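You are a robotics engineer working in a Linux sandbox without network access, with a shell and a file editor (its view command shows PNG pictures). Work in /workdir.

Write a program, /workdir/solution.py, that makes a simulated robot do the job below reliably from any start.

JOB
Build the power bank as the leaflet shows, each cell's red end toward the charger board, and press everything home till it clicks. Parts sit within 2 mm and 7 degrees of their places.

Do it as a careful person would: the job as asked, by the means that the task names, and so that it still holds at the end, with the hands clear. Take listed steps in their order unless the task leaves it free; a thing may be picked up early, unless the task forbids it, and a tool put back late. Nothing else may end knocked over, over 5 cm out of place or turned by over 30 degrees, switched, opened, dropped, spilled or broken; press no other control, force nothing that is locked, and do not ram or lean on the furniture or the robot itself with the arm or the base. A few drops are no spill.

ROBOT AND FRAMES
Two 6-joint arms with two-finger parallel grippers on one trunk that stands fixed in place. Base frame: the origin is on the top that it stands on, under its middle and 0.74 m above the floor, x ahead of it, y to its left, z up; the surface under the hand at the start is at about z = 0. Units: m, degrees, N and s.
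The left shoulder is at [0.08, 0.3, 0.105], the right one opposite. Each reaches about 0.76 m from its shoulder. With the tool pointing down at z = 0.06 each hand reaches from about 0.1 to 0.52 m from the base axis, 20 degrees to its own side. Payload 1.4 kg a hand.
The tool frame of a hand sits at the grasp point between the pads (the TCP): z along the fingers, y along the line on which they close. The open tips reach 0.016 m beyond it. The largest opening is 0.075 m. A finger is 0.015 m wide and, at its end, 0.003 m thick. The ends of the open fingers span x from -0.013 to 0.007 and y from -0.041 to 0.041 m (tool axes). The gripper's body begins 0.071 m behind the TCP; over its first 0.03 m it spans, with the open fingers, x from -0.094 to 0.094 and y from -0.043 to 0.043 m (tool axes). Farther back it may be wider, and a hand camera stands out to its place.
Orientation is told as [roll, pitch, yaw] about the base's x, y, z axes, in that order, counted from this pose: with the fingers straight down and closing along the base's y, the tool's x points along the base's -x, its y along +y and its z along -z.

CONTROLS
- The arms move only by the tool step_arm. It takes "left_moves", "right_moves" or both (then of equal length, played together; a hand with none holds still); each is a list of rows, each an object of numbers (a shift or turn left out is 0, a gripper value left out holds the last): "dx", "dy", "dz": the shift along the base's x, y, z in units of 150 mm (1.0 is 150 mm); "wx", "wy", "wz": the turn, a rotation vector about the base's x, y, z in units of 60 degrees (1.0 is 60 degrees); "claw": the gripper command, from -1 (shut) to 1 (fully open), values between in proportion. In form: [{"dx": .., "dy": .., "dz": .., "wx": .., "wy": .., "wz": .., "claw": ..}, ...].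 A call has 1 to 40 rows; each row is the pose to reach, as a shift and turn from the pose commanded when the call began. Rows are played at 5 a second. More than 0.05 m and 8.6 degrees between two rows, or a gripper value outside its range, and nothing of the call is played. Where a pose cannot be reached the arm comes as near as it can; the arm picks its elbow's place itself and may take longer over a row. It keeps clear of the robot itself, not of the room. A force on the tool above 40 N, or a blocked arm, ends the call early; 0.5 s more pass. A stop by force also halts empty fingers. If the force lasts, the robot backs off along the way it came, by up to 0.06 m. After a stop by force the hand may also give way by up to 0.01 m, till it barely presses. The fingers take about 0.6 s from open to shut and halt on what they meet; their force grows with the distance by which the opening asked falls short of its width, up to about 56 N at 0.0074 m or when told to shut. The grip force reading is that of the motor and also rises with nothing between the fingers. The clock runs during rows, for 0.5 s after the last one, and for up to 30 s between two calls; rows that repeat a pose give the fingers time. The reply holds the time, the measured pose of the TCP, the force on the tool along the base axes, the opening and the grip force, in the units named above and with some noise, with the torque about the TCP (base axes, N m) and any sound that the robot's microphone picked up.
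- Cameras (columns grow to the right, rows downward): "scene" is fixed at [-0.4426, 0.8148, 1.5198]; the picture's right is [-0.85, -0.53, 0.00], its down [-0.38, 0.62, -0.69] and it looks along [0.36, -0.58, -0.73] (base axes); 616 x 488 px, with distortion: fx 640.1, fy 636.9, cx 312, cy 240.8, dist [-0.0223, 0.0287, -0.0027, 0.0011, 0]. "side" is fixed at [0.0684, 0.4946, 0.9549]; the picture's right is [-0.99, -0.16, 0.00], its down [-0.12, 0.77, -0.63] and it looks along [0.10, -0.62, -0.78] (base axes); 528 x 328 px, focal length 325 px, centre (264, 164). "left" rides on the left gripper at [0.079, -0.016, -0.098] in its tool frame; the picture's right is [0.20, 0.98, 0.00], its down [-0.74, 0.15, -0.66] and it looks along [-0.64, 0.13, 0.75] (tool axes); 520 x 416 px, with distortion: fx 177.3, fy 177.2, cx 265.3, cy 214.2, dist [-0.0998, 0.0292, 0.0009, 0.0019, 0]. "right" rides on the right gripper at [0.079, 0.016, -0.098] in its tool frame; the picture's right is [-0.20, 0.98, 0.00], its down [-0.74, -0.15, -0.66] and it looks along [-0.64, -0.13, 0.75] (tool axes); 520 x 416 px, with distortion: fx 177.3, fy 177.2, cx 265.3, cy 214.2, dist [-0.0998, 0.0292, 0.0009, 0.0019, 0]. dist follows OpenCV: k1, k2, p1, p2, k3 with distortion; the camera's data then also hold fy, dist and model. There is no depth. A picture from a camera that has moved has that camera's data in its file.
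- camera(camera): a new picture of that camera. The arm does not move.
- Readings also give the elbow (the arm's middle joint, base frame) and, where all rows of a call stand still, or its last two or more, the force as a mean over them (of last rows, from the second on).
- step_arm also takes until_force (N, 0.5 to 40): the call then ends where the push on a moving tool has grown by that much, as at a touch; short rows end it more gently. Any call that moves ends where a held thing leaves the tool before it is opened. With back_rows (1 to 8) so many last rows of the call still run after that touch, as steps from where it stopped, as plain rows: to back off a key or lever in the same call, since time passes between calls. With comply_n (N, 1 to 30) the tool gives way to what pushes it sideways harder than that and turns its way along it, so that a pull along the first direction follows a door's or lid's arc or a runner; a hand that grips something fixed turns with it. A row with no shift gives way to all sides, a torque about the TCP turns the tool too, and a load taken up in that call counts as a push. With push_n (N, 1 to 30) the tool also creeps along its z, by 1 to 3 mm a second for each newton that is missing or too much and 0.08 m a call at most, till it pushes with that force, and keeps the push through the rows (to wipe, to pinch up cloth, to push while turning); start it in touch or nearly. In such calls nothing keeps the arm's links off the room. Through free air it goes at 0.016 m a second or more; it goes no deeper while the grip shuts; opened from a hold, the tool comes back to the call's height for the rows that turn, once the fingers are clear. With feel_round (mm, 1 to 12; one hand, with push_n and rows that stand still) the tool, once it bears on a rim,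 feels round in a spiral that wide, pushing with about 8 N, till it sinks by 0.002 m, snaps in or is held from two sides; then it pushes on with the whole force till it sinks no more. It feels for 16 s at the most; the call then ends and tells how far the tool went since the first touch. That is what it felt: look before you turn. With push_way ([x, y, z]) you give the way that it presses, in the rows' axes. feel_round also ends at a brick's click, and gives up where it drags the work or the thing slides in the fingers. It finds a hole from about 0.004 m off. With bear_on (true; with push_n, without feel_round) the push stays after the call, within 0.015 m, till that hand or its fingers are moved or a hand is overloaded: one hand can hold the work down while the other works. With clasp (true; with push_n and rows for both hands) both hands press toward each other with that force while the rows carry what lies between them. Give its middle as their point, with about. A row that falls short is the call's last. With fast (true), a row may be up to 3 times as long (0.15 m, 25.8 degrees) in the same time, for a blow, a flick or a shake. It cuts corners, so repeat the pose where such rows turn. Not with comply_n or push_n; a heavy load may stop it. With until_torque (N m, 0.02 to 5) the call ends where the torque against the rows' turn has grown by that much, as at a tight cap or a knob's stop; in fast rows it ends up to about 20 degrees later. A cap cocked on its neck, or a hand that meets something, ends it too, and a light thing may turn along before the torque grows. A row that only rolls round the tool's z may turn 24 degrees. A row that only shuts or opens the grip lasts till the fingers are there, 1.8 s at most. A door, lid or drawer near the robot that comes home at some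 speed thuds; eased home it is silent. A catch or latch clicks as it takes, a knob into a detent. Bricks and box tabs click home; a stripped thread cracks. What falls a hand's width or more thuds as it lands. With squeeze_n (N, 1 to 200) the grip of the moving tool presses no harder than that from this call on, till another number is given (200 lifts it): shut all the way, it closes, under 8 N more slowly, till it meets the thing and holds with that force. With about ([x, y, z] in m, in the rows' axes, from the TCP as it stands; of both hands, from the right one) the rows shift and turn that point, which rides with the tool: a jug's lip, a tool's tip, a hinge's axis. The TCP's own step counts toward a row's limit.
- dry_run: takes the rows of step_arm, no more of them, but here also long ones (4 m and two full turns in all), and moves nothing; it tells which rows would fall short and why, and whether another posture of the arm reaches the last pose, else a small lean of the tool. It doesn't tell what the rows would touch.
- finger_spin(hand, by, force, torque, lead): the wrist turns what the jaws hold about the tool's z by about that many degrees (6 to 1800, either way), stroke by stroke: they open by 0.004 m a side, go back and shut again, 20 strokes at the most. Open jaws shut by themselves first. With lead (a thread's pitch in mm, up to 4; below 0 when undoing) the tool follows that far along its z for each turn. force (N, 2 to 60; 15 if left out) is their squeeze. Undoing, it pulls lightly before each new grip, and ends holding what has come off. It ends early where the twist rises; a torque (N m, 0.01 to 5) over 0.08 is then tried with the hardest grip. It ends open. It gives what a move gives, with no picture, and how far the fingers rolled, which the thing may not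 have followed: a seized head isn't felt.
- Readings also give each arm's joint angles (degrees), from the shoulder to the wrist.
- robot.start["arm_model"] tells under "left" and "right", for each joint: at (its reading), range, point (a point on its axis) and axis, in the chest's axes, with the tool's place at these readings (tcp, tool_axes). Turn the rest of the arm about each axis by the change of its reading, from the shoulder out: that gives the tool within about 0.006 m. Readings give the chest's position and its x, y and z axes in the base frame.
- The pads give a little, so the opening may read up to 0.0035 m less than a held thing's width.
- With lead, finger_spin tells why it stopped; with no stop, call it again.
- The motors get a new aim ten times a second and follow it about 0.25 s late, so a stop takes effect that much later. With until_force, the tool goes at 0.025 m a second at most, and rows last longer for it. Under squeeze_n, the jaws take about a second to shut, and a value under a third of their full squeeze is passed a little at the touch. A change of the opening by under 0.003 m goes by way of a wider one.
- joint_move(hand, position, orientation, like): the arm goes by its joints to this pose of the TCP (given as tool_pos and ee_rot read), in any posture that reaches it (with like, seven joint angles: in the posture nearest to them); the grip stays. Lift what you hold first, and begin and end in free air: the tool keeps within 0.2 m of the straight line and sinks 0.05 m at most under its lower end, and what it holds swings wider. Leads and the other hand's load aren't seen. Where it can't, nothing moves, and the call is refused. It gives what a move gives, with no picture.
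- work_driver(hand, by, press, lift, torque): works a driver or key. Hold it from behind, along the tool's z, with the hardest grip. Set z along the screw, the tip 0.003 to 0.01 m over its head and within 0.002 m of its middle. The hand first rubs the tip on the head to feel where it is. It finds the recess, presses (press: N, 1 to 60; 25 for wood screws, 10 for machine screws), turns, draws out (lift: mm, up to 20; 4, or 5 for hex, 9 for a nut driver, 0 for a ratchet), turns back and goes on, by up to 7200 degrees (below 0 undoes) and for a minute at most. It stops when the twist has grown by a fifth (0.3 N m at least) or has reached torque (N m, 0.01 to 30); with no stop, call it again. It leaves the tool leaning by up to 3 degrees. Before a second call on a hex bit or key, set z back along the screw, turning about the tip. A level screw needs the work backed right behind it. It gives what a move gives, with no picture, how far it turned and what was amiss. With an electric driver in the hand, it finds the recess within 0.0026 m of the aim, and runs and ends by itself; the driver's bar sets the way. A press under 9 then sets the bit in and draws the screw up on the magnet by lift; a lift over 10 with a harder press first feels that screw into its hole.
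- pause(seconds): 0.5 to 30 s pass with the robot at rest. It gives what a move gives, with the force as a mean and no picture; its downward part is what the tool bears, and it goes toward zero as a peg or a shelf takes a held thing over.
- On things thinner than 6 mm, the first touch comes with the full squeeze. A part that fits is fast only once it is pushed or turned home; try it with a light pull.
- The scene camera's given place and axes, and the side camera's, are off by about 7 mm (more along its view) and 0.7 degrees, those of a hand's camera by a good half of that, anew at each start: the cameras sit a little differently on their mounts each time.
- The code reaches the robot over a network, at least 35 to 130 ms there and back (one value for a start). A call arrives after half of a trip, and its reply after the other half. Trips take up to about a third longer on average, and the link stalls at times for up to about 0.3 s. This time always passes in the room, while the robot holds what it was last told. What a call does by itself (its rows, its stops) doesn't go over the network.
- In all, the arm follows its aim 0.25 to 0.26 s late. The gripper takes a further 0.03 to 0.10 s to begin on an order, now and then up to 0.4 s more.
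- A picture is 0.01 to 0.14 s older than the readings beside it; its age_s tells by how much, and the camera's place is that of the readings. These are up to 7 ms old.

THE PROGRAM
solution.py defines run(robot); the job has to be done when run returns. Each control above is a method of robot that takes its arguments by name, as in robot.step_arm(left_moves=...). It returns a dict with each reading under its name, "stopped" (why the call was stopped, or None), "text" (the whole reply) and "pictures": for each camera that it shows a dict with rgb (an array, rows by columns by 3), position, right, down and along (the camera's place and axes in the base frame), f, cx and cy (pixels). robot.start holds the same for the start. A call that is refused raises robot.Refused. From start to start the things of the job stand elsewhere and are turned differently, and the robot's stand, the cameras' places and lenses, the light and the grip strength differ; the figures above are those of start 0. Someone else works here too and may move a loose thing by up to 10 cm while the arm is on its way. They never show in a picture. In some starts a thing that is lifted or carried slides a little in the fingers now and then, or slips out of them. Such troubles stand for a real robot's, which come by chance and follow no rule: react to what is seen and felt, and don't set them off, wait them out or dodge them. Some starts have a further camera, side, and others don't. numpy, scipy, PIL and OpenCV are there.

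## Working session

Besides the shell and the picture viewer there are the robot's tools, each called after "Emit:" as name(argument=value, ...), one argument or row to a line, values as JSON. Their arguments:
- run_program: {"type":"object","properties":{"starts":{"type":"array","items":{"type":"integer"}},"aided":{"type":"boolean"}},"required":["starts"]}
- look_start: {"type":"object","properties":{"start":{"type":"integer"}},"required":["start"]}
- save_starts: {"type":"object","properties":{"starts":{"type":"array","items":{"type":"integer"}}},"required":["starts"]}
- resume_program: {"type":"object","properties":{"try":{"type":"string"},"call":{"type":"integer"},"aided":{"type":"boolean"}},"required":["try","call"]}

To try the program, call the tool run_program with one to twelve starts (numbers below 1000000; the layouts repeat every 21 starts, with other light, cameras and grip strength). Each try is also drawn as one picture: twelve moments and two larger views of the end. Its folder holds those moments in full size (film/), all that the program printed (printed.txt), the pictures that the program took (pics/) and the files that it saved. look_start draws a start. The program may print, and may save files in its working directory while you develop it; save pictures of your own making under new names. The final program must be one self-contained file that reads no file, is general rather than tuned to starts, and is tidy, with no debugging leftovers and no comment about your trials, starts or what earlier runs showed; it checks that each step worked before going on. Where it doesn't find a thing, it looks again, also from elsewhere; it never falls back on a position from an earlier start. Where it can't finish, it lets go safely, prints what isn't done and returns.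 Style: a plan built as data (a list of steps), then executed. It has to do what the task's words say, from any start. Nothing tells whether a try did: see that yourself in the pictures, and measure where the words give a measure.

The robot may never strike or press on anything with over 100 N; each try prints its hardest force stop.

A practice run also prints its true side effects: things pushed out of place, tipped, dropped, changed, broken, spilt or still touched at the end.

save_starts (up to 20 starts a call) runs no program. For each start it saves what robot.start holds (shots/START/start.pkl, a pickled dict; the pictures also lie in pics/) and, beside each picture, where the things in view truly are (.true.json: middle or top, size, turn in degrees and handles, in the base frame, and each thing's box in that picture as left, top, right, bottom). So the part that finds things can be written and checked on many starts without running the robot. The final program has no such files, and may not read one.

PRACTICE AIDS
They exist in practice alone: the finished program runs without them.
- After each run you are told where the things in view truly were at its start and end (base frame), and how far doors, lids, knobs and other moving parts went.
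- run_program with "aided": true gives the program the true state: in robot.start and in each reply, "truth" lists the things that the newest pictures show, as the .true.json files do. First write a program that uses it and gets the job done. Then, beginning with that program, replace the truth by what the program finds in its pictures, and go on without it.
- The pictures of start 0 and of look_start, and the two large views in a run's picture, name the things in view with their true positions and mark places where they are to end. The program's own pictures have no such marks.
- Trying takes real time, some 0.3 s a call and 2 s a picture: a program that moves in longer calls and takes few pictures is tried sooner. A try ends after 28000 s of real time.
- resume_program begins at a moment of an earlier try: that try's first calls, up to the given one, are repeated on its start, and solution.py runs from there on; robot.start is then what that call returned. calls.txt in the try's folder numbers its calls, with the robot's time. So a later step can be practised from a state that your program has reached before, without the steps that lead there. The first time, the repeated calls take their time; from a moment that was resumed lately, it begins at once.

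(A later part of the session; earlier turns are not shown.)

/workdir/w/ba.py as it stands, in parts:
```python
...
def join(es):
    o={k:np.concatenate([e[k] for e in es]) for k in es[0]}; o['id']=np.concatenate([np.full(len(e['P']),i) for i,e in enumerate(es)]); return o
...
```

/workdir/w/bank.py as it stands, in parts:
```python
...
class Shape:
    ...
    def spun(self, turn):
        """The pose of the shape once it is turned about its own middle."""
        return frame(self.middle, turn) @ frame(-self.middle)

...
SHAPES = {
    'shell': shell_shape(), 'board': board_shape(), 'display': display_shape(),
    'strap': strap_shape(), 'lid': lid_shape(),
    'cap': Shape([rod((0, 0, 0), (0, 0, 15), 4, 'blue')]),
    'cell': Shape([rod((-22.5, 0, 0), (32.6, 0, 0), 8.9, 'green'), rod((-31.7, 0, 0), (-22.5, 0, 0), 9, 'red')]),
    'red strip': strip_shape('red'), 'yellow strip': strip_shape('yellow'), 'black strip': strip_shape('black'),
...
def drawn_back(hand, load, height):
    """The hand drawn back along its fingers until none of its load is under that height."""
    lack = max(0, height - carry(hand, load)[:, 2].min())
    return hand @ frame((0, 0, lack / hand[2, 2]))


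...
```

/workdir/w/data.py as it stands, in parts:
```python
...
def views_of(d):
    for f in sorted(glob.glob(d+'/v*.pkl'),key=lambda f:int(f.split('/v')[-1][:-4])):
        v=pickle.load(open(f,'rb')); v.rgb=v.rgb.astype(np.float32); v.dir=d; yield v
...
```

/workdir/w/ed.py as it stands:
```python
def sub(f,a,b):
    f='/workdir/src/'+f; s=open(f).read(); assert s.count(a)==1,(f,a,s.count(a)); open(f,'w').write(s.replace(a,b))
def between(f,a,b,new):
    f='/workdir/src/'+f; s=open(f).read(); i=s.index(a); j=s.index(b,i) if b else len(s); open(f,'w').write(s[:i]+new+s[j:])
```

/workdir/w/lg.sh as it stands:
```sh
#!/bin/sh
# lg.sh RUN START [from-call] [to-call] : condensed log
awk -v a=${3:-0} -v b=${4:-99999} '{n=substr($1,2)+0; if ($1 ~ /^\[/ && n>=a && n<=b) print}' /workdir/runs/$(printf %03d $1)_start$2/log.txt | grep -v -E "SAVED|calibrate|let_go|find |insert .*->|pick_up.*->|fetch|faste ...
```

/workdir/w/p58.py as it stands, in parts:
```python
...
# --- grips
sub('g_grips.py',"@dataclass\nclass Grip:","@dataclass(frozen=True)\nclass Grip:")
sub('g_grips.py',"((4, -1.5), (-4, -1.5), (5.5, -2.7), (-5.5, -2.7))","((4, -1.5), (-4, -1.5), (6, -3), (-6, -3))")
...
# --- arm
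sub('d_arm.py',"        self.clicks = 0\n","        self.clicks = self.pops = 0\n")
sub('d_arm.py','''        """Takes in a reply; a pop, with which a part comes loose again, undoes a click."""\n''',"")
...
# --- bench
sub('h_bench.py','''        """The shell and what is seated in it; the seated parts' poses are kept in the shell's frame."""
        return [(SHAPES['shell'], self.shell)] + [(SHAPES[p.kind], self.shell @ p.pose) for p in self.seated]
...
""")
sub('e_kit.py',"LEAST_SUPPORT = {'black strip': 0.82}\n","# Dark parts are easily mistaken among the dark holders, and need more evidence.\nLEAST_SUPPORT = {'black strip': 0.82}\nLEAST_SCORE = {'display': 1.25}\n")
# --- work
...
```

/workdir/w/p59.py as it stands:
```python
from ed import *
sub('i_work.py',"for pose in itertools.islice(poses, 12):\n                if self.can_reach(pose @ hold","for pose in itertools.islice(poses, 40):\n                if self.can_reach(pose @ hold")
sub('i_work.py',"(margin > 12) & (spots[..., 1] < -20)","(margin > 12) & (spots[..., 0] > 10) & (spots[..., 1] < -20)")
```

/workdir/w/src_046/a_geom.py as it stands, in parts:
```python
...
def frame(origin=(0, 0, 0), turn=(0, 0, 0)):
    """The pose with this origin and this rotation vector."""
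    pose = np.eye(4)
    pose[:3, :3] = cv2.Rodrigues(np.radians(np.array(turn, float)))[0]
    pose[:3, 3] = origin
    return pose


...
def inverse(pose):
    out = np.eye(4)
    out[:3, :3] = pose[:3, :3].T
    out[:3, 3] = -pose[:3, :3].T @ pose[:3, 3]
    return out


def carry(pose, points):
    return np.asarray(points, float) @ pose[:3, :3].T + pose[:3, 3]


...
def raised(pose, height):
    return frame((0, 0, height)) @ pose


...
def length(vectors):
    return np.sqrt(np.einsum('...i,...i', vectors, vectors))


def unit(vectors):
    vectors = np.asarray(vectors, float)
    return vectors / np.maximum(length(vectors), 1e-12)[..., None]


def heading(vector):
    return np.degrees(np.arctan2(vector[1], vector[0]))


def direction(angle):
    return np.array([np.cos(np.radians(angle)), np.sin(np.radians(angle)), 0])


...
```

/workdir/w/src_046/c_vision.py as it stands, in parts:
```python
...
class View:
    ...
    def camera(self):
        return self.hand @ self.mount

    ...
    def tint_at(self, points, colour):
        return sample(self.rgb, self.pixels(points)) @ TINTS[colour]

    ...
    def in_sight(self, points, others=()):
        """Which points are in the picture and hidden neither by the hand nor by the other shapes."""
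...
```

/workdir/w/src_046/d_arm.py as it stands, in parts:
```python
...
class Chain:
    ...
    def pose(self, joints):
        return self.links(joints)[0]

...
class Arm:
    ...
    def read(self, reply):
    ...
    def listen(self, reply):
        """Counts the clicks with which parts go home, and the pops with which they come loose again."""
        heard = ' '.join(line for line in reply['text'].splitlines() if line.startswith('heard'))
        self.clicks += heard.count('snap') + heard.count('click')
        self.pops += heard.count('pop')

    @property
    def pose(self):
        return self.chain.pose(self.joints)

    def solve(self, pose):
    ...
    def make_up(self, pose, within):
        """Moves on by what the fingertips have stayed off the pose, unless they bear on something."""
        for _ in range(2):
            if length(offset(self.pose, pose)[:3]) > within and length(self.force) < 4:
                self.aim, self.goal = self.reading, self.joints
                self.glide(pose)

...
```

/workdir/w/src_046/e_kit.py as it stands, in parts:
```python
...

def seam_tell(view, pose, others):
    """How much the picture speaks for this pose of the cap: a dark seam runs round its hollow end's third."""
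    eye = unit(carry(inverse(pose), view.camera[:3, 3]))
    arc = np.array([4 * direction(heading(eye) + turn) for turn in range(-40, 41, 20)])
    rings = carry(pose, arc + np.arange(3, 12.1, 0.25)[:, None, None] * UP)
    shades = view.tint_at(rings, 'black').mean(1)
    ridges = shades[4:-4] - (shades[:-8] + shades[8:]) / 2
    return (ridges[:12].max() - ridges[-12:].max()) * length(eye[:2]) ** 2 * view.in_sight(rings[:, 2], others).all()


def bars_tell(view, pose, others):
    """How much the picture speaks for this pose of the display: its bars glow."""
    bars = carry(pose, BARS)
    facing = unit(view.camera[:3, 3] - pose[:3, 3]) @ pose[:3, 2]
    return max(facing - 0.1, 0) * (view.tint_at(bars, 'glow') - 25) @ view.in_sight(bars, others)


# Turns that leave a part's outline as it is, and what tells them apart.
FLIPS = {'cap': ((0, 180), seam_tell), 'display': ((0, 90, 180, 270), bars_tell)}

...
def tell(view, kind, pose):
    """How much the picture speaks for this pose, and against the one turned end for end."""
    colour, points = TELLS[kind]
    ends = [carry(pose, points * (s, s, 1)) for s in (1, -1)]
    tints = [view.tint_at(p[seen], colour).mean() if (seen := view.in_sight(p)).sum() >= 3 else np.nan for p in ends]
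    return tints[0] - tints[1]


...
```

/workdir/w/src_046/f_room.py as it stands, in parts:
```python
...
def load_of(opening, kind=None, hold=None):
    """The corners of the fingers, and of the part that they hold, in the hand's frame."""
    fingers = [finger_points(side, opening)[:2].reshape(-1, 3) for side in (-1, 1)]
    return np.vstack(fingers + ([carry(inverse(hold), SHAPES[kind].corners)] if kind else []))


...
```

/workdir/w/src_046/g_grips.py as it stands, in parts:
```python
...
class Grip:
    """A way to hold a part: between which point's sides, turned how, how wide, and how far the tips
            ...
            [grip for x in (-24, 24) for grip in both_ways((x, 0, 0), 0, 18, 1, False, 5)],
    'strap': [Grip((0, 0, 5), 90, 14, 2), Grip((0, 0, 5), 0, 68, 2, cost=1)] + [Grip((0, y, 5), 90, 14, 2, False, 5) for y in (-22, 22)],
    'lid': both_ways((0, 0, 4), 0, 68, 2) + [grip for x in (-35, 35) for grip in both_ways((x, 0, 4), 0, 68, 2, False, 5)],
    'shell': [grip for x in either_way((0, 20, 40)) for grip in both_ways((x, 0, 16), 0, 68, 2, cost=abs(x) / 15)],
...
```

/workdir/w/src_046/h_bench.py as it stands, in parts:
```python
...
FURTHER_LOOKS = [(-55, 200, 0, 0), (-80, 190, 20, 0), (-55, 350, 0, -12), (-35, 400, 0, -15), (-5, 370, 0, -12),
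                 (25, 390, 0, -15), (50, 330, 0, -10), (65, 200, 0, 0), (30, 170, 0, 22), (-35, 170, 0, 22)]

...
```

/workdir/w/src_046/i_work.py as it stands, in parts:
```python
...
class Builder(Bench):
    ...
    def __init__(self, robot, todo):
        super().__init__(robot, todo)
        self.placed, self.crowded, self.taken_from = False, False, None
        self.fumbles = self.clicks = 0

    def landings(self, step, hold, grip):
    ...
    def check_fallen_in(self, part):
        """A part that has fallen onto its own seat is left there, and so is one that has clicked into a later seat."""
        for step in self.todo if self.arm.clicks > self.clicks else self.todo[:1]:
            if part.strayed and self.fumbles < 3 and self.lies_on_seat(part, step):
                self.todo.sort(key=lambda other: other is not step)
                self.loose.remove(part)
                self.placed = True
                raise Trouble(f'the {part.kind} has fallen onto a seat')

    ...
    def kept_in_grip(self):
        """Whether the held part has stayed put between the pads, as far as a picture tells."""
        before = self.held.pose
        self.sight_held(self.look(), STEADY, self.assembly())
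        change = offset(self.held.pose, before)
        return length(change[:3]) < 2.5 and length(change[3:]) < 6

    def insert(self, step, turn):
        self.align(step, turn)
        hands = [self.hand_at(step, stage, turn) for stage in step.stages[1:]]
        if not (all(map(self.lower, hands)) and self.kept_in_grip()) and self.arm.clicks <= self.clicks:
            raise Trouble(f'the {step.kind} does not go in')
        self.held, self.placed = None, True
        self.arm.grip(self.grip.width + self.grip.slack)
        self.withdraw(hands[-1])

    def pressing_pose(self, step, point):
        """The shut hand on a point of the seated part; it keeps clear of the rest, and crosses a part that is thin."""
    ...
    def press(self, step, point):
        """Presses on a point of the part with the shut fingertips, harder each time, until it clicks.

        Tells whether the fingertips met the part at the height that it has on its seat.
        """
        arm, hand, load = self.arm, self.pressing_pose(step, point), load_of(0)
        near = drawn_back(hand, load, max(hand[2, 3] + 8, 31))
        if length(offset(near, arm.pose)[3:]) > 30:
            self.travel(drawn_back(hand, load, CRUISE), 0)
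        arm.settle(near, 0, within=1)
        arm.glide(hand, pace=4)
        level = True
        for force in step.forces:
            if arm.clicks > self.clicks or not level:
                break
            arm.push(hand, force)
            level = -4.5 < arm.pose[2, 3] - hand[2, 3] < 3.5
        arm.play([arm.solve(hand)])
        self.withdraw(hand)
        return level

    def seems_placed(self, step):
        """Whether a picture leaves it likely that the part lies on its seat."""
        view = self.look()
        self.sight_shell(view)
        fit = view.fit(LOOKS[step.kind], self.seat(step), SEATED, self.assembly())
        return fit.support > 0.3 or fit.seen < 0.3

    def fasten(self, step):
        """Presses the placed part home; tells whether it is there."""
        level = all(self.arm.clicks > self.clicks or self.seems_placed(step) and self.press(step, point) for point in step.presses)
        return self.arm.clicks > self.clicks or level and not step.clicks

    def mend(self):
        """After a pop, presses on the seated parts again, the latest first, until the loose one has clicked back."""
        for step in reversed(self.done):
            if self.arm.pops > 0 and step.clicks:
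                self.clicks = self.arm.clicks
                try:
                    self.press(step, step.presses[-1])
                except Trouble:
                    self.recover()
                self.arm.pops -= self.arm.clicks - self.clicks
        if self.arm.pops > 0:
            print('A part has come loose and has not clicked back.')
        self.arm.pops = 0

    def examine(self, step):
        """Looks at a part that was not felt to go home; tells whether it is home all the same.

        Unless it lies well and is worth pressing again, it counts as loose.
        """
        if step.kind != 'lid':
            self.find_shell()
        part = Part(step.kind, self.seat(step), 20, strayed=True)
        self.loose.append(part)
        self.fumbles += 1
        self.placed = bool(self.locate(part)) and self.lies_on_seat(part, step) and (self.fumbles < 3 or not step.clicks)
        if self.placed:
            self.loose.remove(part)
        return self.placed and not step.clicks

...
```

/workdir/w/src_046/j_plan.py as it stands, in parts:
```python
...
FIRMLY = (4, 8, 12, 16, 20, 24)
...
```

View /workdir/w/a.png

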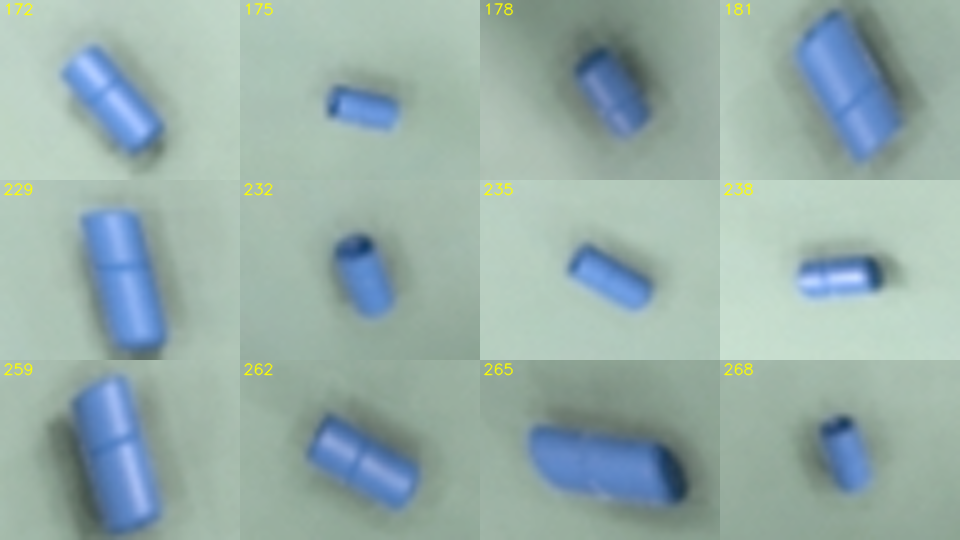

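```bash
cd /workdir/w; cat > p60.py <<'E'
from ed import *
between('e_kit.py','def seam_tell','def bars_tell','''def hollow_tell(view, pose, others):
    """How much the picture speaks for this pose of the cap: a dark seam runs round its lower third, and that end has a hole."""
    eye = unit(carry(inverse(pose), view.camera[:3, 3]))
    arc = np.array([4 * direction(heading(eye) + turn) for turn in range(-40, 41, 20)])
    rings = carry(pose, arc + np.arange(3, 12.1, 0.25)[:, None, None] * UP)
    shades = view.tint_at(rings, 'black').mean(1)
    ridges = shades[4:-4] - (shades[:-8] + shades[8:]) / 2
    seam = (ridges[:12].max() - ridges[-12:].max()) * length(eye[:2]) ** 2 * view.in_sight(rings[:, 2], others).all()
    end = carry(pose, [[size * direction(turn) for turn in range(0, 360, 45)] for size in (0.8, 3)])
    middle, rim = view.tint_at(end, 'black').mean(1)
    return seam + (middle - rim - 8) * max(0, -2 * eye[2] - 1) * view.in_sight(end[1], others).all()


''')
sub('e_kit.py',"((0, 180), seam_tell)","((0, 180), hollow_tell)")
sub('h_bench.py',"(30, 170, 0, 22), (-35, 170, 0, 22)]","(45, 150, -60, 0), (-45, 150, 60, 0)]")
sub('g_grips.py',"""    'strap': [Grip((0, 0, 5), 90, 14, 2), Grip((0, 0, 5), 0, 68, 2, cost=1)] + [Grip((0, y, 5), 90, 14, 2, False, 5) for y in (-22, 22)],
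""","""    'strap': [Grip((0, y, 5), 90, 14, 2, slack=3) for y in (-11, 11)] + [Grip((0, 0, 5), 0, 68, 2, cost=2)] +
             [Grip((0, y, 5), 90, 14, 2, False, 5) for y in (-22, 22)],
""")
# sounds
sub('d_arm.py','''        self.clicks += heard.count('snap') + heard.count('click')
        self.pops += heard.count('pop')
''','''        self.clicks += heard.count('snap') + heard.count('click')
        self.pops += heard.count('pop')

    @property
    def fastened(self):
        return self.clicks - self.pops
''')
sub('i_work.py',"        self.fumbles = self.clicks = 0\n","""        self.fumbles = self.fastened = self.pops = 0

    @property
    def clicked(self):
        \"\"\"Whether more parts are fast than before this step.\"\"\"
        return self.arm.fastened > self.fastened
""")
sub('i_work.py',"self.todo if self.arm.clicks > self.clicks else","self.todo if self.clicked else")
sub('i_work.py',"""        if not (all(map(self.lower, hands)) and self.kept_in_grip()) and self.arm.clicks <= self.clicks:
            raise""","""        lowered = all(map(self.lower, hands))
        if lowered and len(hands) == 1:
            self.arm.make_up(raised(hands[0], self.arm.pose[2, 3] - hands[0][2, 3]), 0.8)
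        if not (lowered and self.kept_in_grip() or self.clicked):
            raise""")
sub('i_work.py','''        arm, hand, load = self.arm, self.pressing_pose(step, point), load_of(0)
''','''        arm, hand, load = self.arm, self.pressing_pose(step, point), load_of(0)
        sounds = arm.clicks + arm.pops
''')
sub('i_work.py',"            if arm.clicks > self.clicks or not level:","            if arm.clicks + arm.pops > sounds or not level:")
between('i_work.py','    def fasten(self','    def examine','''    def fasten(self, step):
        """Presses the placed part home; tells whether it is there."""
        clicks, pops = self.arm.clicks, self.pops
        level = all(self.clicked or self.seems_placed(step) and self.press(step, point) for point in step.presses)
        if self.arm.pops > pops and self.arm.clicks - clicks < 2 and step.kind != 'lid':
            self.mend(self.fastened + (step.clicks and self.arm.clicks > self.first_click))
        self.pops = self.arm.pops
        self.fumbles += self.pops - pops
        return self.clicked or level and not step.clicks

    def mend(self, wanted):
        """After a pop, presses on the seated parts again, the latest first, until the loose one has clicked back."""
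        for step in reversed(self.done):
            if step.clicks and self.arm.fastened < wanted:
                self.press(step, step.presses[-1])

''')
E
echo
```

```text
(no output)
```

```bash
cd /workdir/w; cat ../runs/0[34]*/log.txt | grep -o "heard: [a-z ,]*" | sort | uniq -c; python - <<'E'
s=open('p60.py').read(); s=s[:s.index('# sounds')]
s+='''
between('d_arm.py','    def listen(self','    @property\\n    def pose',\'\'\'    def listen(self, reply):
        """Notes the snaps with which parts go home, and the pops with which they come loose again."""
        self.sounds += re.findall('snap|pop', ' '.join(re.findall('heard: .*', reply['text'])))

    @property
    def clicked(self):
        return self.sounds[-1:] == ['snap']

    def fastened(self, since=0):
        """How many parts more are fast, by the sounds from that one on."""
        return self.sounds[since:].count('snap') - self.sounds[since:].count('pop')

\'\'\')
sub('d_arm.py','        self.clicks = self.pops = 0\\n','        self.sounds = []\\n')
sub('a_geom.py','import itertools\\n','import itertools\\nimport re\\n')
sub('i_work.py',"""        self.placed, self.crowded, self.taken_from = False, False, None
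        self.fumbles = self.clicks = 0
""","""        self.placed, self.crowded, self.taken_from, self.fumbles = False, False, None, 0
""")
sub('i_work.py',"self.todo if self.arm.clicks > self.clicks else","self.todo if self.arm.clicked else")
sub('i_work.py',"""        if not (all(map(self.lower, hands)) and self.kept_in_grip()) and self.arm.clicks <= self.clicks:
            raise""","""        lowered = all(map(self.lower, hands))
        if lowered and len(hands) == 1:
            self.arm.make_up(raised(hands[0], self.arm.pose[2, 3] - hands[0][2, 3]), 0.8)
        if not (lowered and self.kept_in_grip() or self.arm.clicked):
            raise""")
sub('i_work.py',"""        near = drawn_back(hand, load, max(hand[2, 3] + 8, 31))
""","""        near, heard = drawn_back(hand, load, max(hand[2, 3] + 8, 31)), len(arm.sounds)
""")
sub('i_work.py',"            if arm.clicks > self.clicks or not level:","            if len(arm.sounds) > heard or not level:")
between('i_work.py','    def fasten(self','    def examine',\'\'\'    def fasten(self, step):
        """Presses the placed part home; tells whether it is there."""
        arm = self.arm
        level = all(arm.clicked or self.seems_placed(step) and self.press(step, point) for point in step.presses)
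        if 'pop' in arm.sounds and arm.sounds.count('snap') < 2 and step.kind != 'lid':
            self.mend()
        self.fumbles += arm.sounds.count('pop')
        return arm.clicked or level and not step.clicks

    def mend(self):
        """A pop may have come from a part that was seated earlier: presses on these, the latest first, until one clicks back."""
        arm, heard = self.arm, len(self.arm.sounds)
        for step in reversed(self.done):
            if step.clicks and arm.fastened(heard) < 1:
                self.press(step, step.presses[-1])
        mended = arm.fastened(heard) > 0
        del arm.sounds[heard:]
        if mended:
            arm.sounds.remove('pop')

\'\'\')
sub('i_work.py',"""        self.placed, self.clicks, patience = False, self.arm.clicks, 12
""","""        self.placed, self.arm.sounds, patience = False, [], 12
""")
sub('i_work.py',"                    self.clicks = self.arm.clicks\\n                    self.insert","                    self.arm.sounds = []\\n                    self.insert")
sub('i_work.py',"""                    self.done.append(self.todo.pop(0))
                    self.mend()
""","""                    if self.arm.fastened() < step.clicks:
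                        print(f'{step.name}: a part has popped loose and has not clicked back')
                    self.done.append(self.todo.pop(0))
""")
sub('j_plan.py',"[(0, 0, 9)], FIRMLY)","[(0, 0, 9), (20, 0, 9)], FIRMLY)")
sub('j_plan.py',"FIRMLY = (4, 8, 12, 16, 20, 24)\\n","FIRMLY = (4, 8, 12, 16, 20, 24)\\nHARD = (8, 14, 20, 24, 28)\\n")
sub('j_plan.py',"""[(0, 0, 5.4), (-50, 0, 5.4), (60, 0, 5.4)], FIRMLY,
                        peeps""","""[(45, 0, 5.4), (30, 20, 5.4), (30, -20, 5.4)], HARD,
                        peeps""")
'''
open('p60.py','w').write(s)
E
python p60.py && sh mk.sh && python -c "import bank"; grep -n "clicks\b" bank.py | grep -v step.clicks; cat > t76.py <<'E'
from data import *
d='/workdir/runs/046_start91'; V={v.n:v for v in views_of(d)}
for ns,p in (((142,145,148,151),(74.8,-51.6,.7)),((201,204,207,210),(74.5,-50.1,.7)),((293,296,299,302),(89.2,-50.4,.7))):
    P=frame(p); F=P@SHAPES['cap'].spun((0,180,0)); print([[round(float(hollow_tell(V[n],Q,[])),1) for n in ns] for Q in (P,F)])
for ns in ((172,175,178,181),(229,232,235,238),(259,262,265,268)):
    P=[f for k,f in V[ns[-1]].fits if k=='cap' and f.support>.7][-1].pose; F=P@SHAPES['cap'].spun((0,180,0)); print([[round(float(hollow_tell(V[n],Q,[])),1) for n in ns] for Q in (P,F)])
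E
python t76.py
```

```text
     10 heard: pop
    468 heard: snap
      4 heard: snap, pop
1774:    clicks: whether it clicks when it is home.
1783:    clicks: bool = True
2079:        """Presses on a point of the part with the shut fingertips, harder each time, until it clicks.
2116:        """A pop may have come from a part that was seated earlier: presses on these, the latest first, until one clicks back."""
2217:    plan += [Step(kind, kind, (x, 0, 3.9), turned_in(way, beyond), [(-5 * way, y, 17) for y in (20, -20)], (4, 7), clicks=False)
[[1.0, -0.2, 0.0, -1.6], [-62.3, -15.6, -41.2, 1.7]]
[[0.8, 0.7, -0.4, -0.9], [-58.4, -19.9, -40.5, 0.8]]
[[-0.0, -0.2, 1.6, -0.0], [-66.6, -6.3, -62.3, -20.6]]
[[-31.3, -1.5, -5.6, -25.9], [31.0, 1.6, 5.2, 26.2]]
[[-1.2, 0.4, 39.8, 11.0], [1.3, -2.6, -38.3, -11.7]]
[[36.3, 19.9, 0.6, 2.6], [-36.9, -19.4, -0.7, -0.5]]
```

```bash
cd /workdir; python w/sum.py 046 84 87 90 92 95 97 101 104 | cut -c1-200; n=$(grep -m1 "MISHAP the red" runs/046_start101/log.txt | sed -E 's/^\[([0-9]+).*/\1/'); Z=0 sh w/lg.sh 46 101 $((n-14)) $((n+14)) | cut -c1-160; n=$(grep -m1 "MISHAP the grip" runs/046_start95/log.txt | sed -E 's/^\[([0-9]+).*/\1/'); Z=0 sh w/lg.sh 46 95 $((n-14)) $((n+1)) | cut -c1-160
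```

```text
== start 84 steps 15 calls 870 sim 1368
  1 charger board: 74:find_shell; 91:put_down
== start 87 steps 15 calls 824 sim 1282

== start 90 steps 15 calls 818 sim 1226
  1 charger board: 69:find_shell; 86:put_down
== start 92 steps 15 calls 888 sim 1325
  1 charger board: 73:find_shell; 91:put_down
  12 left cell: 676:STOP the held thing left the tool; the comma; 692:gone
  13 first strap: 788:POP
== start 95 steps 15 calls 918 sim 1372
  9 left cell: 521:STOP the held thing left the tool; the comma; 533:gone
  10 middle cell: 608:the grip on the cell failed
  12 left cell: 730:the cell has moved
== start 97 steps 15 calls 835 sim 1240
  10 middle cell: 529:put_down
== start 101 steps 15 calls 838 sim 1203
  4 red strip: 230:the red strip does not go in
  15 lid shell: 779:STOP the held thing left the tool; the comma
== start 104 steps 15 calls 950 sim 1474
  1 charger board: 70:find_shell; 88:put_down
  3 display shell: 218:put_down
  6 black strip: 454:find_shell; 469:examine
  8 right cell: 533:put_down
  11 right cell: 697:put_down
  12 left cell: 767:put_down
221 sight_held v221 True s0.94 v0.62) held P(13.0,-0.0,14.7 h-90.0 t0.5) EST (-43.4,0.2,49.0) y22 t0 TRUE (-43.3,1.0,47.0) y23 t4 foot36
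223 settle P(281.1,-281.4,42.4 h-150.6 t0.5) err [ 0. -0.05 -0.2] F [-0.5 0. -1. ]
224 sight_held v224 True s0.94 v0.62) held P(13.1,-0.0,14.8 h-90.0 t0.6) EST (-42.1,-0.2,36.0) y22 t0 TRUE (-41.3,0.8,34.0) y22 t4 foot23
225 glide P(281.0,-281.1,35.4 h-150.5 t0.6) err [ 0.56 0.66 0.8] F [0.5 0.9 1.2]
226 glide P(280.9,-280.7,28.3 h-150.4 t0.7) err [ 0.12 0.74 1.68] F [0.8 0.9 1.5]
227 glide P(280.7,-275.6,28.3 h-161.4 t0.7) err [-0.15 0.18 1.53] F [-0.2 0.5 1.2]
228 glide P(280.5,-270.5,28.3 h-172.4 t0.7) err [-0.27 -0.52 1.36] F [2.2 0.4 1.1]
229 glide P(280.5,-270.8,23.4 h-172.4 t0.7) err [ 0.28 0.53 4.53] F [-0.8 -0.7 2.7]
230 glide P(280.5,-270.8,23.4 h-172.4 t0.7) err [-0.09 0.42 4.45] F [0.6 0.9 2.1]
230 lower -> False 
230 MISHAP the red strip does not go in
231 grip 0 3.1
232 recover 
237 sight_held v237 True s0.94 v0.62) held P(13.4,-0.0,14.8 h-90.0 t0.4) EST (-41.0,0.8,49.6) y21 t0 TRUE (-33.1,1.6,49.0) y21 t0 foot40
240 sight_held v240 True s0.94 v0.62) held P(13.3,-0.0,14.8 h-90.0 t0.4) EST (-42.3,0.6,37.2) y22 t0 TRUE (-43.4,0.0,36.0) y22 t0 foot28
243 sight_held v243 True s0.94 v0.62) held P(13.3,-0.0,14.8 h-90.0 t0.3) EST (-42.0,-0.1,35.8) y22 t0 TRUE (-42.4,-0.1,35.0) y21 t0 foot26
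598 fused flat(2) (v595 v598) -> (1.63 Fit(P(411.8,-547.3,9.8 h-76.8 t0.1) s0.90 v1.00)) 
598 locate Fit(P(411.8,-547.3,9.8 h-76.8 t0.1) s0.90 v1.00) EST (378.5,28.5,10.2) y-15 t0 TRUE (376.3,27.0,9.0) y-16 t0 foot0
599 choose middle cell Pick(P(0.3,0.6,-2.9 h-118.0 t12.0) y90 w65 o75 ())) 
603 settle P(408.2,-546.4,27.4 h165.1 t11.9) err [ 0.23 0.13 0.01] F [-0.2 0.2 -1.1]
604 close_in Fit(P(413.0,-546.1,10.0 h-76.8 t0.1) s0.94 v0.98)
605 glide P(413.6,-546.3,7.0 h165.2 t11.9) err [ 1.18 0.01 2.65] F [-0.2 -0.6 0.3]
606 glide P(413.6,-546.3,7.0 h165.2 t11.9) err [ 0.27 1.02 -0.78] F [-2. 0.5 -1.3]
606 make_up P(413.6,-546.3,7.0 h165.2 t11.9) 1.60 err [ 0.27 1.02 -0.78] F [-2. 0.5 -1.3]
607 grip 0 15 17.3
608 grip 75 74.5
608 MISHAP the grip on the cell failed
609 grip 77.50 74.5
```

```bash
cd /workdir
cat solution.py
```

```text
import sys; sys.path.insert(0,'/workdir/w')
from hook import *
@guarded
def run(robot):
    b=start(robot); b.get_bearings(); save(b,0); explore(b)
```

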